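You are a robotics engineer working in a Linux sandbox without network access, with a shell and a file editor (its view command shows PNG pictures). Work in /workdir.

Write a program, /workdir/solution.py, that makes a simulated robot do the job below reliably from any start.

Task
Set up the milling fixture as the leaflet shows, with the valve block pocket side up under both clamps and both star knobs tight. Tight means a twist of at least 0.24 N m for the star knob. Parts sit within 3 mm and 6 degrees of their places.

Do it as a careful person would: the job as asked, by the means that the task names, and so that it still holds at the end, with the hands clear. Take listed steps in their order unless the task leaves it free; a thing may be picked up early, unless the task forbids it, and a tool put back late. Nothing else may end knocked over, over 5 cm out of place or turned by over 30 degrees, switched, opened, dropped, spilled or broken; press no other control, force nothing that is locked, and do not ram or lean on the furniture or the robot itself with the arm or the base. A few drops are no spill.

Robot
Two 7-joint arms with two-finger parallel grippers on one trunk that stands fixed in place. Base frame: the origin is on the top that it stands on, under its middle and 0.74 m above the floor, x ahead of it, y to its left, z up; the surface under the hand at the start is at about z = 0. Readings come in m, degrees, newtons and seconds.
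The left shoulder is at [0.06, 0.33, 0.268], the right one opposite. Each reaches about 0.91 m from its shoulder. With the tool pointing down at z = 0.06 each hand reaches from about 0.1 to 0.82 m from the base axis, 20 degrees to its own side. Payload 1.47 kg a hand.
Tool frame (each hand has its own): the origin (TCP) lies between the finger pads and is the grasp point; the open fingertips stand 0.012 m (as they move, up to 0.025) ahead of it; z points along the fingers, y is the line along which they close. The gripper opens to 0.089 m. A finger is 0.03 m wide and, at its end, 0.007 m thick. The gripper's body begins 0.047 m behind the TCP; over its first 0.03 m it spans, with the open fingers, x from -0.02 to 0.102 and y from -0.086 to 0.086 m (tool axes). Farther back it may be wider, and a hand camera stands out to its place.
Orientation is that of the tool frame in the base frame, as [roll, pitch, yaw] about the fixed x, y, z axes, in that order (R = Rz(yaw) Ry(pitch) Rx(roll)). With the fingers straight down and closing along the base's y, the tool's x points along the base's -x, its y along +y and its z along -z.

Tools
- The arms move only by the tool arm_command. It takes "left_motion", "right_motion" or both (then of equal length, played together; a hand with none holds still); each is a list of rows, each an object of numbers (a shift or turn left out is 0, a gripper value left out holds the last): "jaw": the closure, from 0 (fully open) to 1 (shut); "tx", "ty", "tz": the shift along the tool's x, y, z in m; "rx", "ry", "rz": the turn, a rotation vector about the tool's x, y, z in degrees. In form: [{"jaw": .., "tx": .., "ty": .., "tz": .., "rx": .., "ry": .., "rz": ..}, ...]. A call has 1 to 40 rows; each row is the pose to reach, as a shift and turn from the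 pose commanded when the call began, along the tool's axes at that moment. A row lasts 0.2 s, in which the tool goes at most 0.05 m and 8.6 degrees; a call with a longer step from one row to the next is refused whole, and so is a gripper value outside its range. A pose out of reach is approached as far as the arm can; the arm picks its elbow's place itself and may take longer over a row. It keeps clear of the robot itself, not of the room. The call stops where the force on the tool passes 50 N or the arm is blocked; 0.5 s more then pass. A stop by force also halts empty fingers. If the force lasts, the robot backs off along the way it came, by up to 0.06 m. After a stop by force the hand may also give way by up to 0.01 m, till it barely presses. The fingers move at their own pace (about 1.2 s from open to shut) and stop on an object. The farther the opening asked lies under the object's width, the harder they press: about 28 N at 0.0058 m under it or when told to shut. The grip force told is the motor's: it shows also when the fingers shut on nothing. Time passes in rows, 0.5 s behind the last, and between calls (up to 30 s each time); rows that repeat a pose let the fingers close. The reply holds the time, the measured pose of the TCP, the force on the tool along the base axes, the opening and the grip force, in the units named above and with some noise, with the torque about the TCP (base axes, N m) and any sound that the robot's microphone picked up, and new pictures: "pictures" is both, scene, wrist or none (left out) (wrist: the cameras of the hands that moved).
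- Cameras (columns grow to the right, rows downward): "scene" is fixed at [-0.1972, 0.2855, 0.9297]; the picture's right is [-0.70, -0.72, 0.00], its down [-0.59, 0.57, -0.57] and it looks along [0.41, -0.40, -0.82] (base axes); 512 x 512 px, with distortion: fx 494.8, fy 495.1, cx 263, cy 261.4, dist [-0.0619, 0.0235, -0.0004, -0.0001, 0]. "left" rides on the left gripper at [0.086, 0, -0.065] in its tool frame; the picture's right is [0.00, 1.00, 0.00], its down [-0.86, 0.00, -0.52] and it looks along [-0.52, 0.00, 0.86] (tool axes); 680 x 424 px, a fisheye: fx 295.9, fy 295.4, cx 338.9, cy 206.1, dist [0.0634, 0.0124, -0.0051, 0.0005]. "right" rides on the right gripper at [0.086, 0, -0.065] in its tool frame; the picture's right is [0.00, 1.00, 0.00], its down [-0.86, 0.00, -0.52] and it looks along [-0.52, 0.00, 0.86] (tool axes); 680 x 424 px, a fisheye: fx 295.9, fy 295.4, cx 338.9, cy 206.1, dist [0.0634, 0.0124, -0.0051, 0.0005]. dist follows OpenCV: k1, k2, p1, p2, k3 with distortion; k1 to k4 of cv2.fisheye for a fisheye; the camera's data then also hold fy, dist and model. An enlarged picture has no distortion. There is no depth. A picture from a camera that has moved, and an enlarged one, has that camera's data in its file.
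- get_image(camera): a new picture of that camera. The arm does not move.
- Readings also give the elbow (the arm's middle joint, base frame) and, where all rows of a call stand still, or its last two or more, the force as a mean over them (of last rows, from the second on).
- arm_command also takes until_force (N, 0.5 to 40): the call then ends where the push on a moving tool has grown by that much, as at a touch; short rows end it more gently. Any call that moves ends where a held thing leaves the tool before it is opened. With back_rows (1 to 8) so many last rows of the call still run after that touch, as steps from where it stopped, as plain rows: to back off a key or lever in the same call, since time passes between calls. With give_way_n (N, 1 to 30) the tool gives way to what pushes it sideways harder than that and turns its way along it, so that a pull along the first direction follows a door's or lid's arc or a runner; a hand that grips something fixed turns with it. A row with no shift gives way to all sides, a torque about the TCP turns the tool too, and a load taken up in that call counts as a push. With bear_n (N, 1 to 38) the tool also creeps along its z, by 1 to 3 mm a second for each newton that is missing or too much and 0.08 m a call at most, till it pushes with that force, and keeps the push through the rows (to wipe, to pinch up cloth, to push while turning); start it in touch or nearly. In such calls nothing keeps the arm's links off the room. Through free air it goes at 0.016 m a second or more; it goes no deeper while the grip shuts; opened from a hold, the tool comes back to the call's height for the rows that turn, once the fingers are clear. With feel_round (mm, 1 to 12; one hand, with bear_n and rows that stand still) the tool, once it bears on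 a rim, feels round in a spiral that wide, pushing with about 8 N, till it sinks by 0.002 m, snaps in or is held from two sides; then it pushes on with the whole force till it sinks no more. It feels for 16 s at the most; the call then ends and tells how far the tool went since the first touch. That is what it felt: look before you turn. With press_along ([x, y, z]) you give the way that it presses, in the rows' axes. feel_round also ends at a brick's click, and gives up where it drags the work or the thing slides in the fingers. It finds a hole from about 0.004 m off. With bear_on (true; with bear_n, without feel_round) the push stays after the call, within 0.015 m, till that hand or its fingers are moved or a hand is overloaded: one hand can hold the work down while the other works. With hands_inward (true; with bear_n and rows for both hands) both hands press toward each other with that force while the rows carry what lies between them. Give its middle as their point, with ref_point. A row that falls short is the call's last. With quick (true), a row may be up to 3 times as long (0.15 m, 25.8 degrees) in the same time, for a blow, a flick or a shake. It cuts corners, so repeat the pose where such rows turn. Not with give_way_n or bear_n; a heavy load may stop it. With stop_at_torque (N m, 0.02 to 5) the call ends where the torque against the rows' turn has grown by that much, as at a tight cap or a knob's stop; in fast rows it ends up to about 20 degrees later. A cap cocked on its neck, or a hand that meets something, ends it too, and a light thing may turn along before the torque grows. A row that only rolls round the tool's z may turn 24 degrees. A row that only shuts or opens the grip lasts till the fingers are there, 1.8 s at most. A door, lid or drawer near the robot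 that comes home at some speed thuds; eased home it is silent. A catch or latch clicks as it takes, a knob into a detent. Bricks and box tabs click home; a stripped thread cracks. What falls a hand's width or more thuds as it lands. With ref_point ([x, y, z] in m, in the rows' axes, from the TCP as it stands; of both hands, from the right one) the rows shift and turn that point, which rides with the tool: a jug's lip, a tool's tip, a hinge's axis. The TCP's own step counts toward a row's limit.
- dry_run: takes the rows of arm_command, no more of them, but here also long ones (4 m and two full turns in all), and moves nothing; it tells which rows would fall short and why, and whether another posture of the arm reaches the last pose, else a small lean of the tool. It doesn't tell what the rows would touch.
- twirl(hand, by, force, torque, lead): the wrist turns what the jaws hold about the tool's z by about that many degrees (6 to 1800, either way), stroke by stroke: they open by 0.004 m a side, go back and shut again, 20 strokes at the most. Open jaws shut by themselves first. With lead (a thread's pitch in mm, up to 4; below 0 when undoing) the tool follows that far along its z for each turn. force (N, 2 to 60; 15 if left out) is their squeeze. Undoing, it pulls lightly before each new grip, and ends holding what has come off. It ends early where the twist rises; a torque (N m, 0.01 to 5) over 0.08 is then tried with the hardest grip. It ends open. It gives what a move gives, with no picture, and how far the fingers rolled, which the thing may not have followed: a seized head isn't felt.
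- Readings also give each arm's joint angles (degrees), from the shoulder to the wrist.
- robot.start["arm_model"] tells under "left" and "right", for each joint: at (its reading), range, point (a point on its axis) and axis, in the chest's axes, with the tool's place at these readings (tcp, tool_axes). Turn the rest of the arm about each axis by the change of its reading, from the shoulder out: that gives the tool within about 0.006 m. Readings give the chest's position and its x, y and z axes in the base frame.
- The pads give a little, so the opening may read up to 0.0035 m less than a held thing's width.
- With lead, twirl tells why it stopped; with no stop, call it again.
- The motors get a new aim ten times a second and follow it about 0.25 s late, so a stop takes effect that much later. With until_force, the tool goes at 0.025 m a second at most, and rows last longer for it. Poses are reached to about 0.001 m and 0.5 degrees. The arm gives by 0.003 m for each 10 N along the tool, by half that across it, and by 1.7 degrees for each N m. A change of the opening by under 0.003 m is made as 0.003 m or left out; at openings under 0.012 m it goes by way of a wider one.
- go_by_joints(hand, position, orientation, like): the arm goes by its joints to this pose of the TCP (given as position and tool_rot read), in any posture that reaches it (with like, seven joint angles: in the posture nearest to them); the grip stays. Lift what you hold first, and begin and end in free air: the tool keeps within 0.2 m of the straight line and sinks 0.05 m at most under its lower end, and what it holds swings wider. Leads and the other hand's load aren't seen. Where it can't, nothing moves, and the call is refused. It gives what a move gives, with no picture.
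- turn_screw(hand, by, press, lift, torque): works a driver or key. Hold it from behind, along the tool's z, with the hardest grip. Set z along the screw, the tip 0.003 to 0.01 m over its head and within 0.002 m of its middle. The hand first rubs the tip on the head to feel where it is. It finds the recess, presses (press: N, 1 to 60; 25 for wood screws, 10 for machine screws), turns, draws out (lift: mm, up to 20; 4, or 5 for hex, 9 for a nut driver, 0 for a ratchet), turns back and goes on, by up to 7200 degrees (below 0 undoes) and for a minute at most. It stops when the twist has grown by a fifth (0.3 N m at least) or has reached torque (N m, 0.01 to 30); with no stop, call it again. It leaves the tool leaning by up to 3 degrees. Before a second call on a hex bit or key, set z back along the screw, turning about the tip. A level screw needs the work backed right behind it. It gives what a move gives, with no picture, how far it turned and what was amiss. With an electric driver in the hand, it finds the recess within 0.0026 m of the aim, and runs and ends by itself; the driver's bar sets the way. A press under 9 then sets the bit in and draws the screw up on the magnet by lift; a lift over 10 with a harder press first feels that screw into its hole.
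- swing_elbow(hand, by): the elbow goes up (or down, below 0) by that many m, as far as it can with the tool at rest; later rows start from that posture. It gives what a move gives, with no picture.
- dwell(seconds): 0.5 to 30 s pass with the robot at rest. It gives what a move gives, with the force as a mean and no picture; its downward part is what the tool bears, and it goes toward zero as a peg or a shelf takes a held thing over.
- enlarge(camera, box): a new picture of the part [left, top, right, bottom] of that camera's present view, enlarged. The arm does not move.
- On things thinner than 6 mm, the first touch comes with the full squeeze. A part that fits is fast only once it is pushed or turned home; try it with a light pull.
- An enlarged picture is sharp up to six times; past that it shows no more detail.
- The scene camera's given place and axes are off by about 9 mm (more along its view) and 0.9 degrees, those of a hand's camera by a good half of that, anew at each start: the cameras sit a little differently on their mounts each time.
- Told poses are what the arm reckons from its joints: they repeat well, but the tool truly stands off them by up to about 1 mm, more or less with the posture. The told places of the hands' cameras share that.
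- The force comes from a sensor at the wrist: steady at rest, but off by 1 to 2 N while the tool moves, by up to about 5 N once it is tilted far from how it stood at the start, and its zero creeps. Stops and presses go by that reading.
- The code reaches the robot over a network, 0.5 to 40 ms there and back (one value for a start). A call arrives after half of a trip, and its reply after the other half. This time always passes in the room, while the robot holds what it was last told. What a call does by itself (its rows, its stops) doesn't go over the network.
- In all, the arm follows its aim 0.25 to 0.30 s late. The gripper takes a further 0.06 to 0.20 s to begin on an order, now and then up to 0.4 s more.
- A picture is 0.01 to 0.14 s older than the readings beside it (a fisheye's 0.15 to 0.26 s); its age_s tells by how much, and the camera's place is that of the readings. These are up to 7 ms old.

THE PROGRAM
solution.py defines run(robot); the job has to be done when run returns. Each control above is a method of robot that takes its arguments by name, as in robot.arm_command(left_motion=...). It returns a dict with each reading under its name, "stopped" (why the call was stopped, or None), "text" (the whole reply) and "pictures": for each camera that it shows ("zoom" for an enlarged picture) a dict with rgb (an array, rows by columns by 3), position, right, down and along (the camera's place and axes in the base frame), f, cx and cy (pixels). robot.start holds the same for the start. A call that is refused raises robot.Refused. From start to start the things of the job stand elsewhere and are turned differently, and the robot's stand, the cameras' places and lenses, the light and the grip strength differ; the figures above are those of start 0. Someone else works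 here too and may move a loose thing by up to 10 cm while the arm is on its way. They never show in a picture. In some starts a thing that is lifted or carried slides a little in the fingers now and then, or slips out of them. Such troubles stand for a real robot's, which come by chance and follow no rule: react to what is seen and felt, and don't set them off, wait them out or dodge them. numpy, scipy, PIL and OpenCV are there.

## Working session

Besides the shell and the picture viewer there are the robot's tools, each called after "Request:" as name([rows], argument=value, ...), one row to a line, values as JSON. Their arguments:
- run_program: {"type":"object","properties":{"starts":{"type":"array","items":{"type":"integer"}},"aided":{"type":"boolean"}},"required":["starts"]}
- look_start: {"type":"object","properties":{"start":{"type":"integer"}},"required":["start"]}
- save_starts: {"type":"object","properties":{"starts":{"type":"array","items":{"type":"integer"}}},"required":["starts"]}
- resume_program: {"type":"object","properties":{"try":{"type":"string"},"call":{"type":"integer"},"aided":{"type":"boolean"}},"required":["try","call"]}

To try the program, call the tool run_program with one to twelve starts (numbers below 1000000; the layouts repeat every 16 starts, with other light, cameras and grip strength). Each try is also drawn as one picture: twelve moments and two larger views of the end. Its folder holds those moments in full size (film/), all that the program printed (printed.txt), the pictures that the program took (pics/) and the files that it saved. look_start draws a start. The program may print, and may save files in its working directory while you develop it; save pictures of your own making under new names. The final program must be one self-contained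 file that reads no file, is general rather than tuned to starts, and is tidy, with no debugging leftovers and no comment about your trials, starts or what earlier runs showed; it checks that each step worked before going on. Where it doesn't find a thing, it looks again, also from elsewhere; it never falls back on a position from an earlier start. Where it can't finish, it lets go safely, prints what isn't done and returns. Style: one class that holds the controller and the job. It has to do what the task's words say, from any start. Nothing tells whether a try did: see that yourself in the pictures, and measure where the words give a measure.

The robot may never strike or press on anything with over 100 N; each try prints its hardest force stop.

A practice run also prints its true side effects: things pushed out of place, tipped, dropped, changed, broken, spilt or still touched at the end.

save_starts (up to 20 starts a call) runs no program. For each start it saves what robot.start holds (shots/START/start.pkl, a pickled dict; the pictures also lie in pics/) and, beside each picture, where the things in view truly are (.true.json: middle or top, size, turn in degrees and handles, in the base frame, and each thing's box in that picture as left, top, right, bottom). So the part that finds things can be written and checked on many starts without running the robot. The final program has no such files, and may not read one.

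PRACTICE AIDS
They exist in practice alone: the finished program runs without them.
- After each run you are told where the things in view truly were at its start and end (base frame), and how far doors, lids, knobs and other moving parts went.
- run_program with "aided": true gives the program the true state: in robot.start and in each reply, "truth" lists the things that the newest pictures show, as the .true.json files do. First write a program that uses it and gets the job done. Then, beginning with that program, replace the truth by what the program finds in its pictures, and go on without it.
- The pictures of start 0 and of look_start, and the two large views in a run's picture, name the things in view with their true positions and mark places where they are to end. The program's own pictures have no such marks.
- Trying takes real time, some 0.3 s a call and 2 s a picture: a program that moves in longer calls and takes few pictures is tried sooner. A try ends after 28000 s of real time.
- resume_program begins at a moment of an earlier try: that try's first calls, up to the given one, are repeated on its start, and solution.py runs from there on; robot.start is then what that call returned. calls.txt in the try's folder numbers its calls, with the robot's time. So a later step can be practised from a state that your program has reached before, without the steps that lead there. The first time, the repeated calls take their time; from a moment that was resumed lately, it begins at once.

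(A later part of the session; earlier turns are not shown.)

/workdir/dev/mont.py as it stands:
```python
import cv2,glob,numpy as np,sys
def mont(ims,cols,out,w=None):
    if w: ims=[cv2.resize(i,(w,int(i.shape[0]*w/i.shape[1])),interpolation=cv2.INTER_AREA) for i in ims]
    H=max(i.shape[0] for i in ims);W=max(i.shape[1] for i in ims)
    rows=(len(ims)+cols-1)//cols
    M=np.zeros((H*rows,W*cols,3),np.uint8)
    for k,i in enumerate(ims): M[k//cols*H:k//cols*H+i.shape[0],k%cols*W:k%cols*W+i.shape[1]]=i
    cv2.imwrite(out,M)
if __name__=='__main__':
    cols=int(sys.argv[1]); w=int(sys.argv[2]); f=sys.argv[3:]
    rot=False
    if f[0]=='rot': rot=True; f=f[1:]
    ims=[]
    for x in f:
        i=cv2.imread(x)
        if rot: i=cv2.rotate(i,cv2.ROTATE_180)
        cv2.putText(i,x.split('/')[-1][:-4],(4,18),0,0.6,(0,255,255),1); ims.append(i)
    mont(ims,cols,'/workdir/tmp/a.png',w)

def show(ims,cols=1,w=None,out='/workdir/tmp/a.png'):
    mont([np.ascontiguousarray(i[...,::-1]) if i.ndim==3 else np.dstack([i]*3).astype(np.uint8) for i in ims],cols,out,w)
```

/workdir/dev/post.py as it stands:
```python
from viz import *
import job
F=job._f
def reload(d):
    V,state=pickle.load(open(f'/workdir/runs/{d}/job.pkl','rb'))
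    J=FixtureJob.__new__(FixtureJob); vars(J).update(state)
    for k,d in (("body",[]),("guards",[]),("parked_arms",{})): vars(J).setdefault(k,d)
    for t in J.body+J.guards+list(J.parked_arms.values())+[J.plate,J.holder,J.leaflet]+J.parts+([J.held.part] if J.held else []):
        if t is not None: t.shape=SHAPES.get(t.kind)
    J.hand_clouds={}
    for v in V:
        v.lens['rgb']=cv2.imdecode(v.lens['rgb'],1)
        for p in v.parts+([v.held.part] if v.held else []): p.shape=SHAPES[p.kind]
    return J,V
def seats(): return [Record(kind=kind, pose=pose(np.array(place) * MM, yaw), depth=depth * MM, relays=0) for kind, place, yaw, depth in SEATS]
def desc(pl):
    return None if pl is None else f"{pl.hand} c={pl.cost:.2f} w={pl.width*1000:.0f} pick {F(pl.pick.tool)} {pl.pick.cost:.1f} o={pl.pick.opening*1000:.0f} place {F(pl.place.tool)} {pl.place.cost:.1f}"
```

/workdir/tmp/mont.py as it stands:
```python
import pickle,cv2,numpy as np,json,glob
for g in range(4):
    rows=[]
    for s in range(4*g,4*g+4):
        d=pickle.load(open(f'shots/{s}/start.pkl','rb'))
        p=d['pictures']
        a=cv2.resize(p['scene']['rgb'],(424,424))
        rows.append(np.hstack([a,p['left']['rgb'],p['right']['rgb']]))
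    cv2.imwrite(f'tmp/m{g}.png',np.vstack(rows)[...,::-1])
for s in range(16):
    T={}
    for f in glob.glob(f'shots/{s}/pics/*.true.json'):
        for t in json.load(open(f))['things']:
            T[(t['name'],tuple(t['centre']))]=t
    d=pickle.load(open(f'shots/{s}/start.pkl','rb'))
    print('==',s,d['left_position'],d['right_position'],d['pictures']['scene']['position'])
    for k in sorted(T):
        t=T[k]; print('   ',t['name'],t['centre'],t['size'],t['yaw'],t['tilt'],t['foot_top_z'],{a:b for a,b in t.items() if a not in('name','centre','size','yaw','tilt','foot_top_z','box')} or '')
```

```bash
cd /workdir; W=250 ./L 025_start11 | grep -n 'STOP\|NOT \|SLIP\|NUDGE\|RELAY\|direct' | cut -c1-260 | head -90
```

```text
2:177.1 button <[ 404.4 -124.8   -0. ] yaw 0.0 z [-0. -0.  1.]> (left, direct, 2.937, <[ 404.4 -124.8   39.8] yaw -60.0 lean 0.0>, 0.028, <[ 0.   0.  39.8] yaw 0.0 lean 0.0>)
12:224.5 button <[ 353.2 -221.6   -0. ] yaw -0.0 z [-0.  0.  1.]> (left, direct, 2.627, <[ 352.1 -227.5   39.8] yaw -100.0 lean 0.0>, 0.028, <[-6.   0.  39.8] yaw 0.0 lean 0.0>)
13:    NOT THERE left <[ 354.1 -228.7   67.4] yaw -99.9 lean 0.2> <[ 352.1 -227.5   64.8] yaw -100.0 lean 0.0> (54.2, 41.8, 10.5, 84.8, -8.4, 54.1, -32.9) 
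24:273.7 button <[ 137.5 -405.    -0. ] yaw -0.0 z [0. 0. 1.]> (right, direct, 6.887, <[ 140.  -409.4   43.7] yaw -60.0 lean -40.0>, 0.028, <[24.2  0.  36.7] yaw 0.0 lean -40.0>)
34:317.6 thick pin <[ 146.7 -227.5   -0. ] yaw 0.0 z [-0.  0.  1.]> (left, direct, 3.018, <[ 141.6 -227.5   49.9] yaw 0.0 lean -20.0>, 0.024, <[21.9  0.  45.1] yaw 0.0 lean -20.0>)
44:367.4 thin pin <[ 289.2 -383.     6. ] yaw -99.5 z [ 0. -0.  1.]> (left, direct, 1.88, <[ 288.5 -379.    52. ] yaw -79.5 lean 10.0>, 0.02, <[-4.  0. 46.] yaw 0.0 lean 10.0>)
56:422.1 block <[139.4 157.3  -0. ] yaw -94.2 z [ 0. -0.  1.]> (right, direct, 3.226, <[138.9 151.3  23.8] yaw 85.8 lean 0.0>, 0.068, <[ 6.   0.  23.8] yaw 180.0 lean 0.0>)
66:476.1 post <[ 338.8 -272.     0. ] yaw -0.0 z [-0. -0.  1.]> (right, direct, 1.361, <[ 340.5 -271.    41.9] yaw 30.0 lean -10.0>, 0.032, <[ 5.4  0.  41.5] yaw 0.0 lean -10.0>)
76:515.5 post <[  96.5 -421.8    0.1] yaw -0.0 z [0. 0. 1.]> (right, direct, 4.256, <[ 100.9 -433.9   46.4] yaw -70.0 lean -40.0>, 0.032, <[19.9  0.  43.8] yaw 0.0 lean -40.0>)
86:553.1 clamp <[252.5  87.9  -0. ] yaw 179.4 z [-0.  0.  1.]> (right, direct, 1.583, <[257.4  87.9  28.6] yaw -0.6 lean -10.0>, 0.04, <[ 0.1  0.  29.1] yaw 180.0 lean 10.0>)
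97:  NUDGE? {hand=left tool=<[129.7 -84.8  26.3] yaw -68.0 lean 0.0> way=[-0.0052  0.013  -0.    ] goal=None}
101:  NUDGE? {hand=right tool=<[130.2  19.3  30.6] yaw 66.8 lean -30.0> way=[-0.0094 -0.0221 -0.    ] goal=None}
104:712.1 clamp <[100.6 -51.8  -0. ] yaw 66.7 z [ 0. -0.  1.]> (right, RELAY, 9.099, <[115.5 -58.3  22.1] yaw -23.3 lean -7.5>, 0.08667, <[-13.2   0.   24.1] yaw -90.0 lean -0.0>)
111:774.2 clamp <[280.  119.5   0. ] yaw 160.0 z [0. 0. 1.]> (left, direct, 2.104, <[277.  120.6  28.7] yaw -20.0 lean -10.0>, 0.04, <[ 8.1  0.  27.7] yaw 180.0 lean 10.0>)
121:822 washer <[ 355.2 -341.5   29. ] yaw -99.5 z [ 0. -0.  1.]> (right, direct, 5.613, <[ 355.2 -341.5   55.5] yaw 0.5 lean -0.0>, 0.036, <[ 0.   0.  26.5] yaw 0.0 lean 0.0>)
131:866.2 washer <[ 346.5 -392.9   29. ] yaw -99.5 z [ 0. -0.  1.]> (right, direct, 6.678, <[ 343.3 -392.4   58.2] yaw -9.5 lean -20.0>, 0.036, <[13.   0.  26.3] yaw 0.0 lean -20.0>)
141:898 knob <[379.7 102.6   0. ] yaw 3.3 z [0. 0. 1.]> (right, direct, 0.9911, <[379.7 102.6  29.3] yaw 63.3 lean -0.0>, 0.0517, <[-0.   0.  29.3] yaw 0.0 lean 0.0>)
149:    STOP 926.2 row 3 (right hand): it sank and bears again, or is held from two sides; the commanded pose is now the measured one <[229.9 -16.1 122. ] yaw 60.8 lean 0.1>
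157:1102 knob <[466.7 243.7  -0. ] yaw -0.8 z [-0. -0.  1.]> (left, direct, 1.634, <[466.7 243.7  29.3] yaw 59.2 lean 0.0>, 0.0517, <[-0.   0.  29.3] yaw 0.0 lean 0.0>)
170:1244 knob <[ 229.1 -185.3   88.9] yaw 145.7 z [ 0.003 -0.007  1.   ]> (left, direct, 0.9956, <[ 229.2 -185.5  118.2] yaw -34.3 lean -0.4>, 0.0517, <[-0.   0.  29.3] yaw 0.0 lean 0.0>)
174:    STOP 1257 row 3 (left hand): the force on the tool passed its limit at 58 N (the readings are from after the stop); the commanded pose is now the measured one <[ 227.7 -183.4  126.1] yaw -34.2 lean -0.9>
176:    NOT THERE left <[ 228.5 -182.6  126.2] yaw -69.9 lean -0.7> <[ 229.6 -185.   139.7] yaw -70.1 lean -0.1> (56.6, 20.9, 17, 108.1, -8.4, 52.8, 7.9) , 1.0]]
178:    STOP 1260 row 2 (left hand): the force on the tool passed its limit at 50 N (the readings are from after the stop); the commanded pose is now the measured one <[ 228.3 -181.2  127.6] yaw -70.0 lean -0.1>
179:    NOT THERE left <[ 228.3 -181.2  127.6] yaw -70.0 lean -0.1> <[ 229.6 -185.   139.7] yaw -70.1 lean -0.1> (55.9, 20.1, 17.3, 109.1, -7.4, 51.9, 6.9) so far: 2, the hardest at 58 N
181:    NOT THERE left <[ 226.4 -184.6  128. ] yaw 9.6 lean -0.3> <[ 229.8 -184.6  139.7] yaw 9.9 lean 0.0> (65.5, 19.8, 7.1, 108.6, -2.7, 51.8, 83.5) , 1.0]]
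183:    STOP 1265 row 2 (left hand): the force on the tool passed its limit at 53 N (the readings are from after the stop); the commanded pose is now the measured one <[ 226.3 -184.7  128.6] yaw 9.8 lean -0.3>
184:    NOT THERE left <[ 226.3 -184.7  128.6] yaw 9.7 lean -0.2> <[ 229.8 -184.6  139.7] yaw 9.9 lean 0.0> (65.4, 19.6, 7.2, 108.9, -2.7, 51.4, 83.6) so far: 3, the hardest at 58 N
186:    STOP 1272 row 2 (left hand): the force on the tool passed its limit at 50 N (the readings are from after the stop); the commanded pose is now the measured one <[ 232.4 -183.4  129.3] yaw -162.1 lean 0.1>
187:    NOT THERE left <[ 232.4 -183.3  129.3] yaw -161.9 lean 0.1> <[ 229.2 -184.7  139.7] yaw -170.1 lean -0.0> (41.3, 23.4, 33.6, 107.6, -15.7, 54, -79.8) so far: 4, the hardest at 58 N
188:    STOP 1274 row 2 (left hand): the force on the tool passed its limit at 50 N (the readings are from after the stop); the commanded pose is now the measured one <[ 232.4 -183.   129.6] yaw -161.6 lean 0.2>
189:    NOT OUT left <[ 232.3 -183.   129.6] yaw -161.6 lean 0.2> <[179.3   1.1 260. ] yaw -161.9 lean 0.1>
190:    NOT THERE left <[ 232.3 -183.   129.6] yaw -161.6 lean 0.2> <[ 229.2 -184.7  139.7] yaw -170.1 lean -0.0> (40.8, 22.7, 33.8, 108.8, -15.5, 52.5, -79.6) so far: 5, the hardest at 58 N
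192:    STOP 1276 row 3 (left hand): the force on the tool passed its limit at 53 N (the readings are from after the stop); the commanded pose is now the measured one <[ 232.2 -182.6  129.1] yaw -161.4 lean 0.2>
193:    NOT OUT left <[ 232.1 -182.7  129.1] yaw -161.4 lean 0.1> <[ 210.  -116.6  129.6] yaw -161.6 lean 0.2>
194:    NOT THERE left <[ 232.1 -182.7  129.1] yaw -161.4 lean 0.1> <[ 229.7 -184.4  139.7] yaw 59.9 lean 0.1> (40.3, 21.6, 34, 110.8, -15.5, 49.9, -79.3) so far: 6, the hardest at 58 N
195:    STOP 1278 row 2 (left hand): the force on the tool passed its limit at 54 N (the readings are from after the stop); the commanded pose is now the measured one <[ 232.1 -182.4  129.2] yaw -161.2 lean 0.2>
196:    NOT OUT left <[ 232.1 -182.4  129.2] yaw -161.2 lean 0.2> <[179.1   1.1 260. ] yaw -161.4 lean 0.1>
197:    NOT THERE left <[ 232.1 -182.4  129.2] yaw -161.2 lean 0.2> <[ 229.7 -184.4  139.7] yaw 59.9 lean 0.1> (40, 21.1, 34.1, 111.5, -15.4, 49, -79.3) so far: 7, the hardest at 58 N
198:    STOP 1279 row 2 (left hand): the force on the tool passed its limit at 50 N (the readings are from after the stop); the commanded pose is now the measured one <[ 232.1 -182.2  129.3] yaw -161.0 lean 0.3>
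199:    NOT OUT left <[ 232.1 -182.2  129.3] yaw -161.0 lean 0.3> <[179.1   1.1 260. ] yaw -161.2 lean 0.2>
200:    NOT THERE left <[ 232.1 -182.2  129.3] yaw -161.0 lean 0.3> <[ 229.7 -184.4  139.7] yaw 59.9 lean 0.1> (39.7, 20.8, 34.2, 112.1, -15.3, 48.1, -79.2) so far: 8, the hardest at 58 N
202:    STOP 1282 row 3 (left hand): the force on the tool passed its limit at 53 N (the readings are from after the stop); the commanded pose is now the measured one <[ 232.1 -181.3  128.6] yaw -160.8 lean 0.4>
203:    NOT OUT left <[ 232.1 -181.3  128.6] yaw -160.8 lean 0.4> <[ 209.8 -115.8  129.3] yaw -161.0 lean 0.3>
204:    NOT THERE left <[ 232.1 -181.3  128.6] yaw -160.8 lean 0.4> <[ 229.4 -185.   139.7] yaw -120.1 lean -0.1> (39.1, 19.7, 34.5, 114.1, -15.1, 45.4, -79) so far: 9, the hardest at 58 N
205:    STOP 1283 row 2 (left hand): the force on the tool passed its limit at 51 N (the readings are from after the stop); the commanded pose is now the measured one <[ 232.1 -181.1  128.7] yaw -160.6 lean 0.5>
206:    NOT OUT left <[ 232.1 -181.1  128.7] yaw -160.7 lean 0.5> <[178.9   1.  260. ] yaw -160.8 lean 0.4>
207:    NOT THERE left <[ 232.1 -181.1  128.7] yaw -160.7 lean 0.5> <[ 229.4 -185.   139.7] yaw -120.1 lean -0.1> (38.9, 19.4, 34.6, 114.7, -15, 44.7, -79) so far: 10, the hardest at 58 N
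208:    STOP 1285 row 2 (left hand): the force on the tool passed its limit at 72 N (the readings are from after the stop); the commanded pose is now the measured one <[ 231.4 -174.2  139.3] yaw -160.5 lean 0.2>
209:  SLIPPED 1291 [ 0.2317 -0.1745  0.125 ]
212:1301 knob <[ 228.9 -185.5   88.4] yaw 138.1 z [ 0.004 -0.006  1.   ]> (left, direct, 3.604, <[ 229.  -185.6  114.9] yaw 138.1 lean 0.4>, 0.0517, <[-0.   0.  26.5] yaw 0.0 lean 0.0>)
216:    STOP 1319 row 3 (left hand): the force on the tool passed its limit at 53 N (the readings are from after the stop); the commanded pose is now the measured one <[ 226.6 -182.1  125.4] yaw 138.0 lean 1.3>
218:    NOT THERE left <[ 227.6 -187.7  126. ] yaw -120.2 lean 0.8> <[ 230.  -183.9  136.7] yaw -120.1 lean -0.1> (77, 20.5, -5.8, 107.8, 4.1, 51.9, -51.2) , 1.0]]
220:    STOP 1324 row 2 (left hand): the force on the tool passed its limit at 51 N (the readings are from after the stop); the commanded pose is now the measured one <[ 227.7 -187.5  126. ] yaw -120.1 lean 1.1>
221:    NOT THERE left <[ 227.7 -187.5  126. ] yaw -120.2 lean 1.1> <[ 230.  -183.9  136.7] yaw -120.1 lean -0.1> (76.8, 20.3, -5.7, 108.3, 4, 51.2, -51.2) so far: 13, the hardest at 72 N
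223:    NOT THERE left <[ 226.2 -182.4  125.6] yaw 149.6 lean 1.0> <[ 230.3 -185.1  136.7] yaw 149.9 lean 0.0> (65.4, 20.3, 7.2, 108.1, -2.7, 52.8, -136.6) , 1.0]]
225:    STOP 1329 row 2 (left hand): the force on the tool passed its limit at 50 N (the readings are from after the stop); the commanded pose is now the measured one <[ 225.1 -181.5  127.8] yaw 149.2 lean 0.4>
226:    NOT THERE left <[ 225.1 -181.5  127.8] yaw 149.3 lean 0.4> <[ 230.3 -185.1  136.7] yaw 149.9 lean 0.0> (64.9, 19.3, 7.6, 109.5, -2.4, 51.4, -137.1) so far: 14, the hardest at 72 N
229:    STOP 1338 row 2 (left hand): the force on the tool passed its limit at 50 N (the readings are from after the stop); the commanded pose is now the measured one <[ 227.5 -183.4  135.7] yaw -30.0 lean -0.4>
237:1448 ball <[ 132.9 -139.8    0. ] yaw -0.0 z [-0.  0.  1.]> (left, direct, 1.811, <[ 126.9 -139.8   40. ] yaw 180.0 lean -0.0>, 0.03, <[-6.  0. 40.] yaw 0.0 lean 0.0>)
239:1465 ball <[ 132.7 -139.5    0. ] yaw 0.0 z [-0.  0.  1.]> (left, direct, 1.926, <[ 126.8 -140.6   40. ] yaw 10.0 lean 0.0>, 0.03, <[ 6.  0. 40.] yaw 0.0 lean 0.0>)
```

```bash
cd /workdir && W=250 ./L 025_start10 | tail -24
```

```text
  place {tool=<[280.9 166.  103.8] yaw 69.9 lean -0.0> cost=0.1909 index=34 opening=0.036 target=<[280.6 165.2  77.9] yaw 69.9 z [0. 0. 1.]>}
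  in hand [ 0.6299  0.6573 -0.4535  0.0643 -0.4759 -0.0112] 0.8394 0.8394
  plate [-0.0271 -0.1082  0.    ] {score=0.7415 share=0.02353 length=37.4}
    feel_to [0.2861 0.458  5.9717] row 14 (right) (1.1, 2.9, -0.2)
  seating [0.2965 0.0901 0.5983] {score=0.8174 share=0.9489 length=160.7}
  seating [0.5121 0.2182 0.8042] {score=0.8686 share=0.9492 length=176.9}
759.5 knob <[178.6 330.5   0. ] yaw 46.2 z [ 0. -0.  1.]> None
759.5 knob <[424.3 325.1  -0. ] yaw 19.4 z [-0.  0.  1.]> (left, direct, 4.284, <[424.3 325.1  29.3] yaw -40.6 lean 0.0>, 0.0517, <[-0.   0.  29.3] yaw 0.0 lean 0.0>)
  hover <[425.5 324.8   0.2] yaw 19.5 z [ 0. -0.  1.]> [ 1.2756 -0.3343  0.2129] {score=0.8735 share=1 length=193.9}
    feel_to [-0.3405 -0.2751  0.5259] None (-0.2, -0.3, -0.5)
  grip 0.0343 0.0347 28.5 (-0.5, -0.3, 0.5)
  place {tool=<[281.2 333.2 113.8] yaw -0.1 lean -0.0> cost=2.164 index=27 opening=0.0513 target=<[280.8 333.2  83.8] yaw -0.1 z [0. 0. 1.]>}
  in hand [ 0.0778  0.2683  0.2817  0.0473 -0.4502 -0.0866] 0.6735 0.6735
  plate [-0.0571 -0.0222  0.    ] {score=0.7316 share=0.0282 length=44.21}
    feel_to [ 0.4582  0.313  14.4603] row 4 (left) (2.8, -0.8, -0.3)
    feel [ 1.2582 -0.287   6.6603] 2, -0.0001, 1.0]]
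    twirl 891.8 <[280.2 333.8 117.8] yaw 148.6 lean -0.4> 0.0513 0]]|fingers rolled: 1110.0|strokes: 7
  seating [-0.3299  0.4946  3.4891] {score=0.7973 share=1 length=198.7}
    twirl 959.2 <[280.2 333.7 115.4] yaw 148.6 lean -0.5> 0.0513 0]]|fingers rolled: 900.0|strokes: 6
  seating [-0.3245  0.2543  0.2444] {score=0.7754 share=1 length=196}
    twirl 998 <[280.1 333.9 114.3] yaw -46.0 lean -0.0> 0.0513 0]]|fingers rolled: 173.0|strokes: 4|stopped: the twist at the wrist rose to the torque asked for
  seating [ 0.2601 -0.0879 -1.0007] {score=0.7738 share=1 length=199.1}
1002 knob <[178.6 330.5   0. ] yaw 46.2 z [ 0. -0.  1.]> None
  NUDGE? None
```

```bash
cd /workdir && W=250 ./L 025_start11 | sed -n '157,176p;209,217p;227,240p'; python3 dev/mont.py 4 400 $(ls runs/025_start11/s0*.jpg | tail -22 | head -16)
```

```text
1102 knob <[466.7 243.7  -0. ] yaw -0.8 z [-0. -0.  1.]> (left, direct, 1.634, <[466.7 243.7  29.3] yaw 59.2 lean 0.0>, 0.0517, <[-0.   0.  29.3] yaw 0.0 lean 0.0>)
  hover <[467.3 243.2   0.1] yaw -0.6 z [-0.  0.  1.]> [ 0.5592 -0.5154  0.0683] {score=0.8929 share=1 length=194.3}
    feel_to [-0.1891  0.3671 -0.2208] None (0.1, -0.3, -0.9)
  grip 0.0344 0.0347 27.4 (0.1, -0.1, -0.9)
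  place {tool=<[ 229.6 -184.9  113.9] yaw -70.1 lean -0.1> cost=0.02534 index=20 opening=0.0514 target=<[ 229.5 -184.6   83.8] yaw -70.1 z [-0.    -0.001  1.   ]>}
  in hand [ 1.116   0.5174  0.3468  0.0792 -0.912   0.0161] 0.7109 0.7109
  plate [-0.5791  1.0767  0.    ] {score=0.6968 share=0.06886 length=103.6}
    feel_to [ 0.4431 -0.5284 12.6281] row 9 (left) (2.2, -3.6, -1.8)
    feel [ 0.3431 -0.1284  7.1281] 0.0, 1.0]]
    twirl 1226 <[ 229.4 -183.6  117.6] yaw 101.7 lean -1.2> 0.0512 0]]|fingers rolled: 1090.0|strokes: 7
  seating [ 0.0286 -0.0317  4.1631] {score=0.4095 share=1 length=214}
  seating [ 0.644  -0.1131  4.3468] {score=0.8235 share=1 length=217.9}
  seating [ 0.0456 -0.6546  5.0376] {score=0.8534 share=1 length=218.8}
1244 knob <[ 229.1 -185.3   88.9] yaw 145.7 z [ 0.003 -0.007  1.   ]> (left, direct, 0.9956, <[ 229.2 -185.5  118.2] yaw -34.3 lean -0.4>, 0.0517, <[-0.   0.  29.3] yaw 0.0 lean 0.0>)
  hover <[ 229.5 -185.4   89. ] yaw 145.7 z [ 0.003 -0.007  1.   ]> [ 0.3788 -0.0877  0.0507] {score=0.8916 share=1 length=195.2}
    feel_to [ 0.0455 -0.4749 -0.4529] None (0, -0.1, -0.8)
  grip 0.0344 0.0347 28.1 (1.1, 2.4, 0.2)
    STOP 1257 row 3 (left hand): the force on the tool passed its limit at 58 N (the readings are from after the stop); the commanded pose is now the measured one <[ 227.7 -183.4  126.1] yaw -34.2 lean -0.9>
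  place {tool=<[ 229.6 -185.   113.2] yaw -70.1 lean -0.1> cost=0.0268 index=20 opening=0.0514 target=<[ 229.5 -184.6   83.8] yaw -70.1 z [-0.    -0.001  1.   ]>}
    NOT THERE left <[ 228.5 -182.6  126.2] yaw -69.9 lean -0.7> <[ 229.6 -185.   139.7] yaw -70.1 lean -0.1> (56.6, 20.9, 17, 108.1, -8.4, 52.8, 7.9) , 1.0]]
  SLIPPED 1291 [ 0.2317 -0.1745  0.125 ]
  seating [-0.1997  0.4186  4.2733] {score=0.7921 share=1 length=213.9}
  seating [-0.1664 -0.7646  4.5385] {score=0.8454 share=1 length=212.7}
1301 knob <[ 228.9 -185.5   88.4] yaw 138.1 z [ 0.004 -0.006  1.   ]> (left, direct, 3.604, <[ 229.  -185.6  114.9] yaw 138.1 lean 0.4>, 0.0517, <[-0.   0.  26.5] yaw 0.0 lean 0.0>)
  hover <[ 229.1 -183.8   88.6] yaw 138.5 z [ 0.004 -0.006  1.   ]> [0.2198 1.6073 0.1357] {score=0.7708 share=1 length=196.7}
    feel_to [0.5137 0.114  0.261 ] None (0.1, -0.2, -1)
  grip 0.0344 0.0347 28 (0.5, 0, -0.7)
    STOP 1319 row 3 (left hand): the force on the tool passed its limit at 53 N (the readings are from after the stop); the commanded pose is now the measured one <[ 226.6 -182.1  125.4] yaw 138.0 lean 1.3>
  place {tool=<[ 230.  -183.9  110.2] yaw -120.1 lean -0.1> cost=1.044 index=15 opening=0.0514 target=<[ 229.5 -184.6   83.8] yaw -120.1 z [-0.    -0.001  1.   ]>}
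  place {tool=<[ 228.7 -184.2  110.2] yaw -30.1 lean -0.0> cost=1.736 index=24 opening=0.0514 target=<[ 229.5 -184.6   83.8] yaw -30.1 z [-0.    -0.001  1.   ]>}
  in hand [-0.2637  0.4761  0.0209  0.0382  0.2308  0.0243] 0.1184 0.1184
    STOP 1338 row 2 (left hand): the force on the tool passed its limit at 50 N (the readings are from after the stop); the commanded pose is now the measured one <[ 227.5 -183.4  135.7] yaw -30.0 lean -0.4>
  in hand again [ 2.5764  1.0878  0.1716 -0.0367 -2.7438  0.0319] 0.1319 0.1181
  plate [-0.0245 -0.0433  0.    ] {score=0.1599 share=0.01254 length=19.08}
    feel_to [ 5.2331 -2.4335  3.8633] None (3.3, 10.2, 29.3)
    twirl 1415 <[ 229.4 -184.5  105.3] yaw 99.6 lean 0.4> 0.0508 0]]|stops so far: 15, the hardest at 72 N|fingers rolled: 1130.0|strokes: 7
  seating [ 0.3473  0.1382 -0.1542] {score=0.6531 share=1 length=201.9}
    twirl 1445 <[ 229.6 -184.2  110.2] yaw -176.3 lean -0.1> 0.0512 0]]|stops so far: 15, the hardest at 72 N|fingers rolled: 133.0|strokes: 3|stopped: the twist at the wrist rose to the torque asked for
  seating [-0.2867  0.2209  0.1847] {score=0.6997 share=1 length=198.9}
1448 ball <[ 132.9 -139.8    0. ] yaw -0.0 z [-0.  0.  1.]> (left, direct, 1.811, <[ 126.9 -139.8   40. ] yaw 180.0 lean -0.0>, 0.03, <[-6.  0. 40.] yaw 0.0 lean 0.0>)
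  hover <[ 133.2 -139.5    0. ] yaw -0.0 z [0. 0. 1.]> [0.3088 0.2758 0.0249] {score=0.5998 share=1 length=229.7}
1465 ball <[ 132.7 -139.5    0. ] yaw 0.0 z [-0.  0.  1.]> (left, direct, 1.926, <[ 126.8 -140.6   40. ] yaw 10.0 lean 0.0>, 0.03, <[ 6.  0. 40.] yaw 0.0 lean 0.0>)
  hover <[ 132.  -140.3    0.1] yaw 0.0 z [-0. -0.  1.]> [-0.6824 -0.7197  0.1341] {score=0.6555 share=1 length=220.9}
```

View /workdir/tmp/a.png

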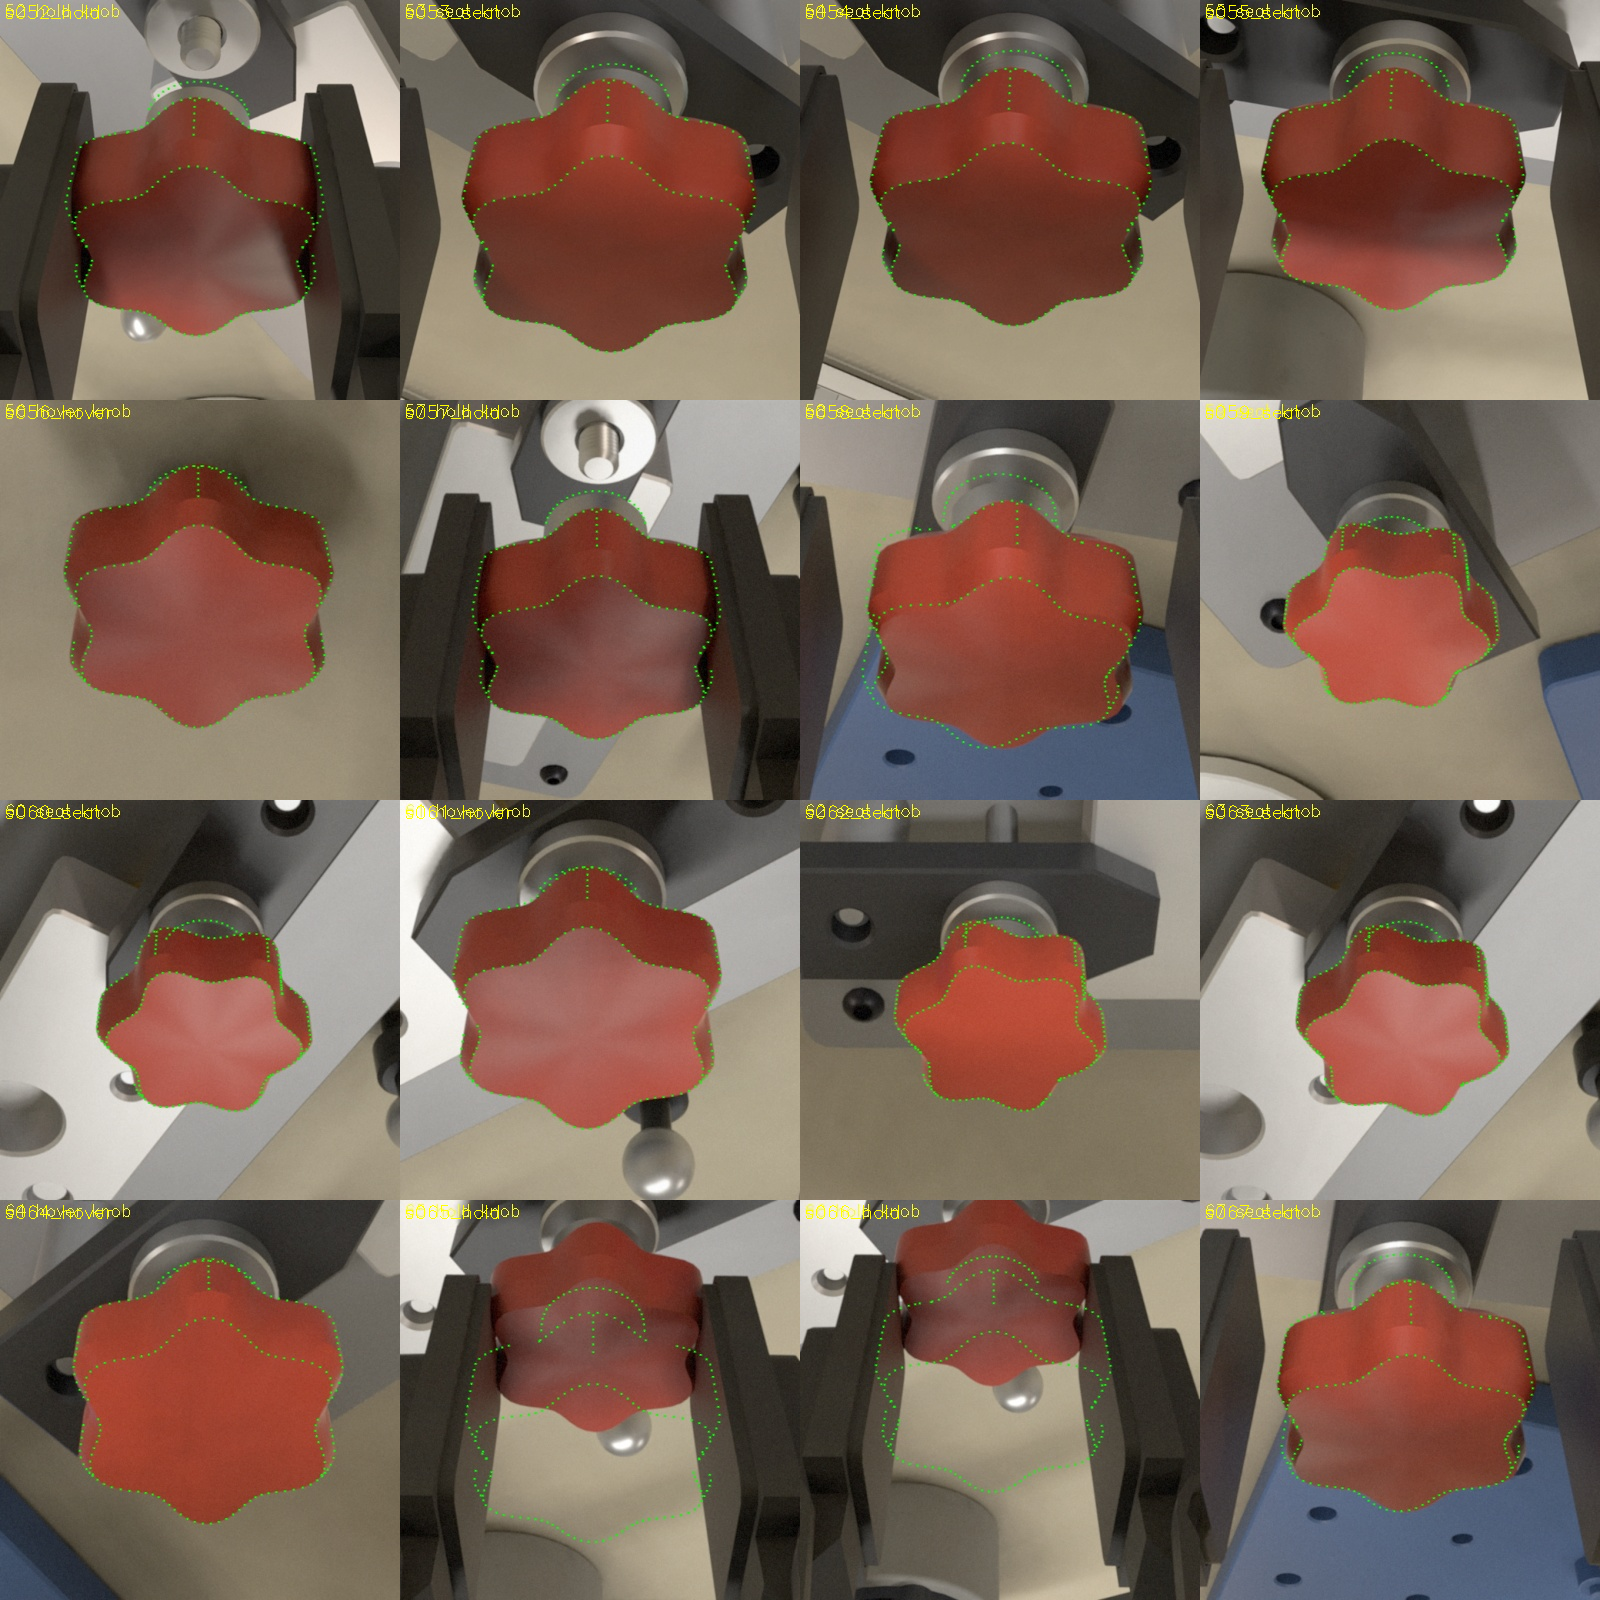

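```bash
cd /workdir && cat dev/t16.py; cat dev/t15.py; grep -n 'NO ROUTE' runs/025_start10/log.txt | cut -c1-200
```

```text
from post import *
import sys
J,V=reload(sys.argv[1]); kind=sys.argv[2]; J.failures=[]; J.phantoms=[]
part=J.loose(kind)[int(sys.argv[4]) if len(sys.argv)>4 else 0]; print(F(part.pose))
z=float(sys.argv[3])*MM
w=GRIPS[kind][0].width
for hand in HANDS:
    print(hand,'   '+' '.join(f'{l:>13d}' for l in range(-70,71,15)))
    for yaw in range(-180,180,15):
        tools=np.array([backed(tool_pose(np.r_[middle(part)[:2],z],yaw,l),fingertip(w)-0.006) for l in range(-70,71,15)])
        c=J.postures(hand,tools)[1]; a=J.awkwardness(hand,tools)
        f,b=J.clearance(hand,tools,w+0.006,[part])
        if np.isinf(c).all(): continue
        print(f'{yaw:5d}   '+' '.join((f'{ci:3.1f}{"*" if np.isinf(ai) else " "}{fi*1000:4.0f}{bi*1000:4.0f} ' if np.isfinite(ci) else '      -      ') for ci,ai,fi,bi in zip(c,a,f,b)))
from post import *
import sys
J,V=reload(sys.argv[1]); k=int(sys.argv[2]); J.failures=[]; J.phantoms=[]
seat=seats()[k]
part=J.loose(seat.kind)[0]; print(F(part.pose))
for th in (False,True):
  for name,goal in [('seat',J.seat_goal(seat))]+[(r,J.bench_goal(part,seat,r)) for r in J.rests_ahead(part)]:
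    t=time.time(); pl=J.plan(part,goal,30,th)
    print(th,name,f'{time.time()-t:.1f}s',pl and (pl.hand,round(pl.cost,1),pl.width,F(pl.tool),F(pl.place.tool),F(pl.in_hand),(pl.contact*1000).round(1)))
151:    NO ROUTE left <[ 83.3 164.  347.9] yaw 15.2 lean 19.9> <[113.5 -35.  186.3] yaw 0.0 lean -10.0>
152:    NO ROUTE left <[ 83.3 164.  347.9] yaw 15.2 lean 19.9> <[111.4 -50.7 186.3] yaw -15.0 lean -10.0>
153:    NO ROUTE left <[ 83.3 164.  347.9] yaw 15.2 lean 19.9> <[105.2 -65.2 186.3] yaw -30.0 lean -10.0>
154:    NO ROUTE left <[ 83.3 164.  347.9] yaw 15.2 lean 19.9> <[ 95.5 -77.6 186.3] yaw -45.0 lean -10.0>
274:    NO ROUTE left <[ 69.1 -93.8 185.6] yaw -75.0 lean -10.2> <[ 75.   91.9 194.2] yaw 30.0 lean 0.0>
275:    NO ROUTE left <[ 69.1 -93.8 185.6] yaw -75.0 lean -10.2> <[ 70.4  98.2 194.2] yaw 45.0 lean 0.0>
465:    NO ROUTE right <[280.3 353.8 119.2] yaw 89.9 lean 10.4> <[-130.1 -659.1  340. ] yaw -100.0 lean 0.0>
```

View /workdir/runs/025_start10/film.png

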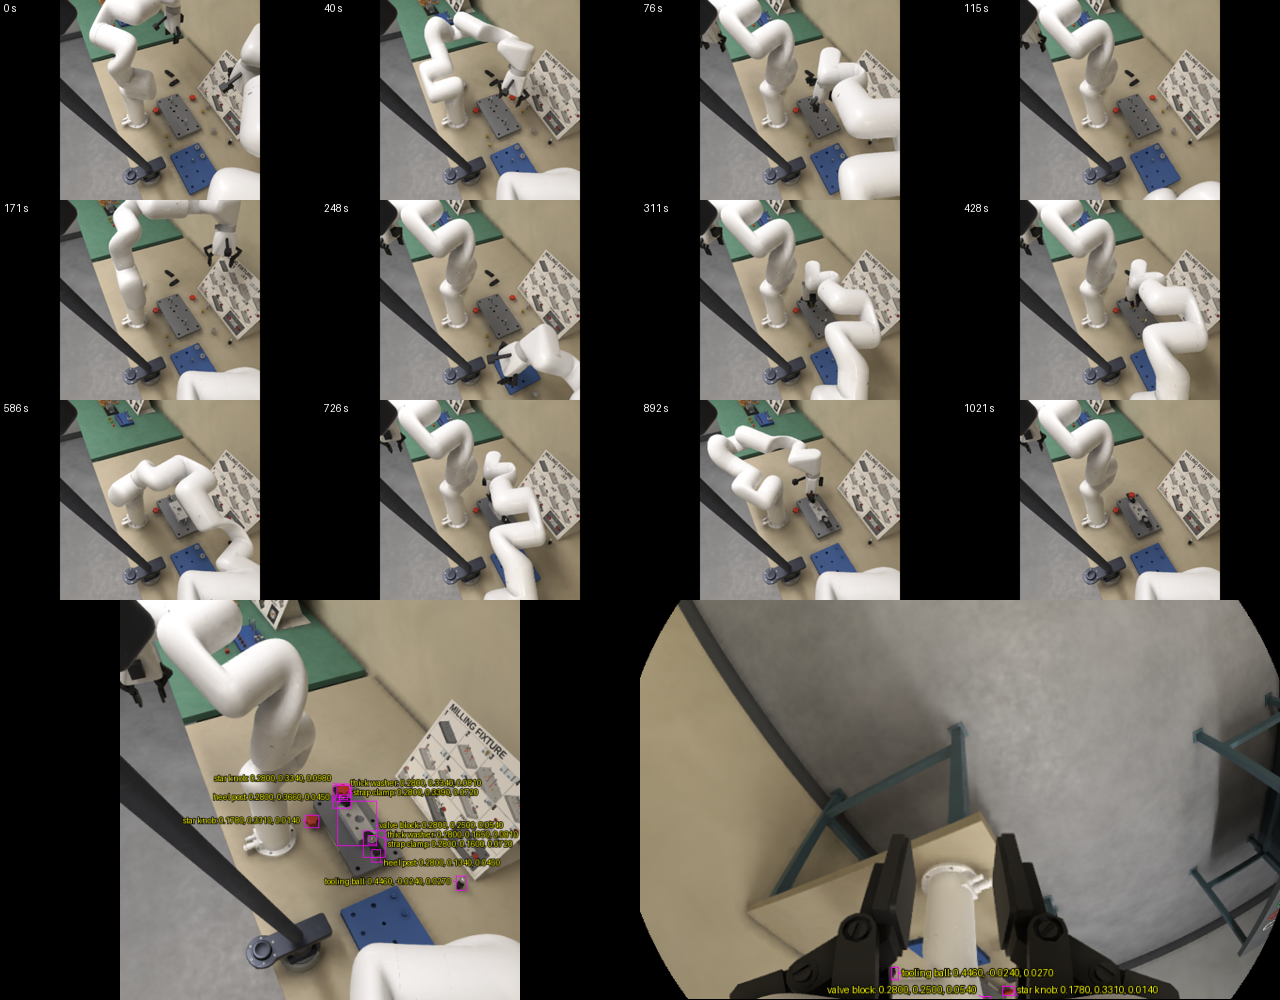

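```bash
cd /workdir/dev && python3 t16.py 025_start10 knob 21 | cut -c1-160; python3 t15.py 025_start10 13
```

```text
<[178.6 330.5   0. ] yaw 46.2 z [ 0. -0.  1.]>
left              -70           -55           -40           -25           -10             5            20            35            50            65
 -150   3.0   -7 -52        -             -             -             -             -             -             -             -             -      
 -135   1.6  -10 -52        -             -             -             -             -             -             -             -             -      
 -120   0.8   -9 -52        -             -             -             -             -             -       5.2  -10   1        -             -      
 -105   0.2   -3 -52  1.8   -3 -20        -             -             -             -             -       5.6   -1 -10        -             -      
  -90   0.0   -6 -52  0.9   -6 -20        -             -             -             -             -             -             -             -      
  -75   0.0* -13 -52  0.3  -10 -20  2.1   -1  -7        -             -             -             -             -             -             -      
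  -60   0.0* -15 -52  0.1* -11 -20  1.3  -10 -15        -             -             -             -             -             -             -      
  -45   0.0* -15 -52  0.0* -10 -20  0.8   -8 -15        -             -             -             -             -             -             -      
  -30   0.0* -14 -52  0.0* -10 -20  0.5   -7 -15  3.0   -4  -0        -             -             -             -             -             -      
  -15   0.0* -13 -52  0.0*  -7 -20  0.4*  -4 -15  2.6   -0  -0        -             -             -             -             -             -      
    0   0.0* -11 -52  0.0*  -4 -20  0.3*   0 -15  2.5    6  -5        -             -             -             -             -             -      
   15   0.0* -13 -52  0.0*  -7 -20  0.4*  -4 -15  2.6   -0  -3        -             -             -             -             -             -      
   30   0.0* -14 -52  0.0* -10 -20  0.5*  -7  -6  2.9   -4  -0        -             -             -             -             -             -      
   45   0.0  -15 -52  0.0  -10 -20  0.8   -8  -6        -             -             -             -             -             -             -      
   60   0.0  -15 -52  0.1  -11 -20  1.3  -10  -2        -             -             -             -             -             -             -      
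   75   0.0  -13 -52  0.3  -10 -20  2.1   -1  -7        -             -             -             -             -             -             -      
   90   0.0   -6 -52  0.9   -6 -20        -             -             -             -             -             -             -             -      
  105   0.2   -3 -52  1.8   -3 -20        -             -             -             -             -             -             -             -      
  120   0.8   -9 -52        -             -             -             -             -             -       5.2  -10   1        -             -      
  135   1.6  -11 -52        -             -             -             -             -             -             -             -             -      
  150   3.0   -7 -52        -             -             -             -             -             -             -             -             -      
right              -70           -55           -40           -25           -10             5            20            35            50            65
 -180   0.5*   3 -52  0.2*   1 -20  0.2*   3 -62  0.2*   8 -54  0.2*  11 -53  0.2*  11 -49  0.2*   8 -25  1.1*   3  -0        -             -      
 -165   0.3*  -1 -52  0.2*  -3 -20  0.2*  -3 -62  0.2*   2 -65  0.2*   5 -58  0.2*   3 -49  0.9*   0 -27        -             -             -      
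 -150   1.0*  -7 -52  0.5*  -7 -20  0.2*  -8 -52  0.2*  -6 -69  0.2*  -2 -63  0.3*  -3 -29        -             -             -             -      
 -135   2.7* -10 -52  1.6*  -8 -20  0.8* -10 -39  0.6* -10 -44  0.5*  -4 -45  1.1*  -7 -17        -             -             -             -      
 -120         -             -       3.0*  -9 -40  1.7*  -9 -37  1.8*  -5 -31  2.4*  -2 -22        -             -             -             -      
 -105         -             -             -       5.4*  -3 -40        -             -             -             -             -             -      
  -90         -             -             -       3.6*  -6 -35  3.2*  -6 -35        -             -             -             -             -      
  -75         -       3.1  -10 -20  2.1   -1  -7  1.2*  -1 -19  1.2*  -2 -30  1.9*  -2 -35        -             -             -             -      
  -60   2.0* -15 -52  1.1* -11 -20  0.4  -10 -15  0.4*  -1  -2  0.3*  -1 -15  0.7*  -4 -28        -             -             -             -      
  -45   0.7* -15 -52  0.3* -10 -20  0.2   -8 -15  0.2*  -7  -8  0.2*  -7  -7  0.2*  -2 -41        -             -             -             -      
  -30   0.2* -14 -52  0.2* -10 -20  0.2   -7 -15  0.2*  -4  -0  0.2*  -3 -32  0.2*  -2 -46  0.3*  -4 -68        -             -             -      
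  -15   1.9* -13 -52  0.3*  -7 -20  0.2*  -4 -15  0.2*  -0  -0  0.2*   3  -4  0.2*   4 -38  0.2*   4 -67  0.3*  -2 -72        -             -      
    0         -             -             -       0.2*   6  -5  0.1*  10  -1  0.2*  12 -33  0.2*  10 -62  0.3*   4 -72  0.3*   0 -54  0.5*   3 -50 
   15         -             -             -             -       0.1*   3  -6  0.1*   4 -38  0.2*   4 -66  0.3*  -2 -72  0.3*  -2 -55  0.6*  -2 -45 
   30         -             -             -             -       0.1*  -3 -52  0.1*  -2 -45  0.2*  -3 -68  0.3*  -9 -66  0.4*  -6 -55  1.4*  -7 -40 
   45         -             -             -             -       0.2*  -7  -6  0.1*  -2 -41  0.2*  -8 -44  0.9* -11 -42  1.3* -10 -40  3.6*  -9 -37 
   60         -             -             -             -       0.7*  -1 -15  0.0*  -4 -27  0.6*  -8 -39  2.7* -10 -39  4.6*  -9 -39        -      
   75         -             -             -             -       1.1*  -2 -30  0.0*  -2 -35  0.9*  -3 -39        -             -             -      
   90         -             -             -             -       1.0*  -6 -35  0.0*  -6 -35  0.9*  -6 -35        -             -             -      
  105         -             -             -             -       0.4*  -3 -37  0.1*  -2 -34  0.5*  -1 -23  1.9   -1 -11  3.0   -0  -0        -      
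  120         -             -             -             -       0.1*  -5 -32  0.1*  -2 -22  0.2*  -0 -11  0.5  -10   1  0.9  -11  -3  2.6* -13 -14 
  135         -             -             -             -       0.1*  -4 -44  0.1*  -7 -18  0.2*  -7  -3  0.3   -8  -0  0.4  -11  -1  1.0* -13 -14 
  150         -             -             -       1.4*  -6 -68  0.1*  -2 -63  0.1*  -3 -28  0.2*  -4 -19  0.3   -6  -0  0.3*  -8  -0  0.4* -12 -14 
  165         -             -       0.4*  -4 -62  0.2*   2 -65  0.1*   5 -58  0.2*   3 -48  0.2*   0 -27  0.3*  -2  -4  0.3*  -5  -2  0.9* -10 -14 
<[178.6 330.5   0. ] yaw 46.2 z [ 0. -0.  1.]>
False seat 0.1s None
False 0 2.1s None
True seat 0.1s None
True 0 11.2s None
```

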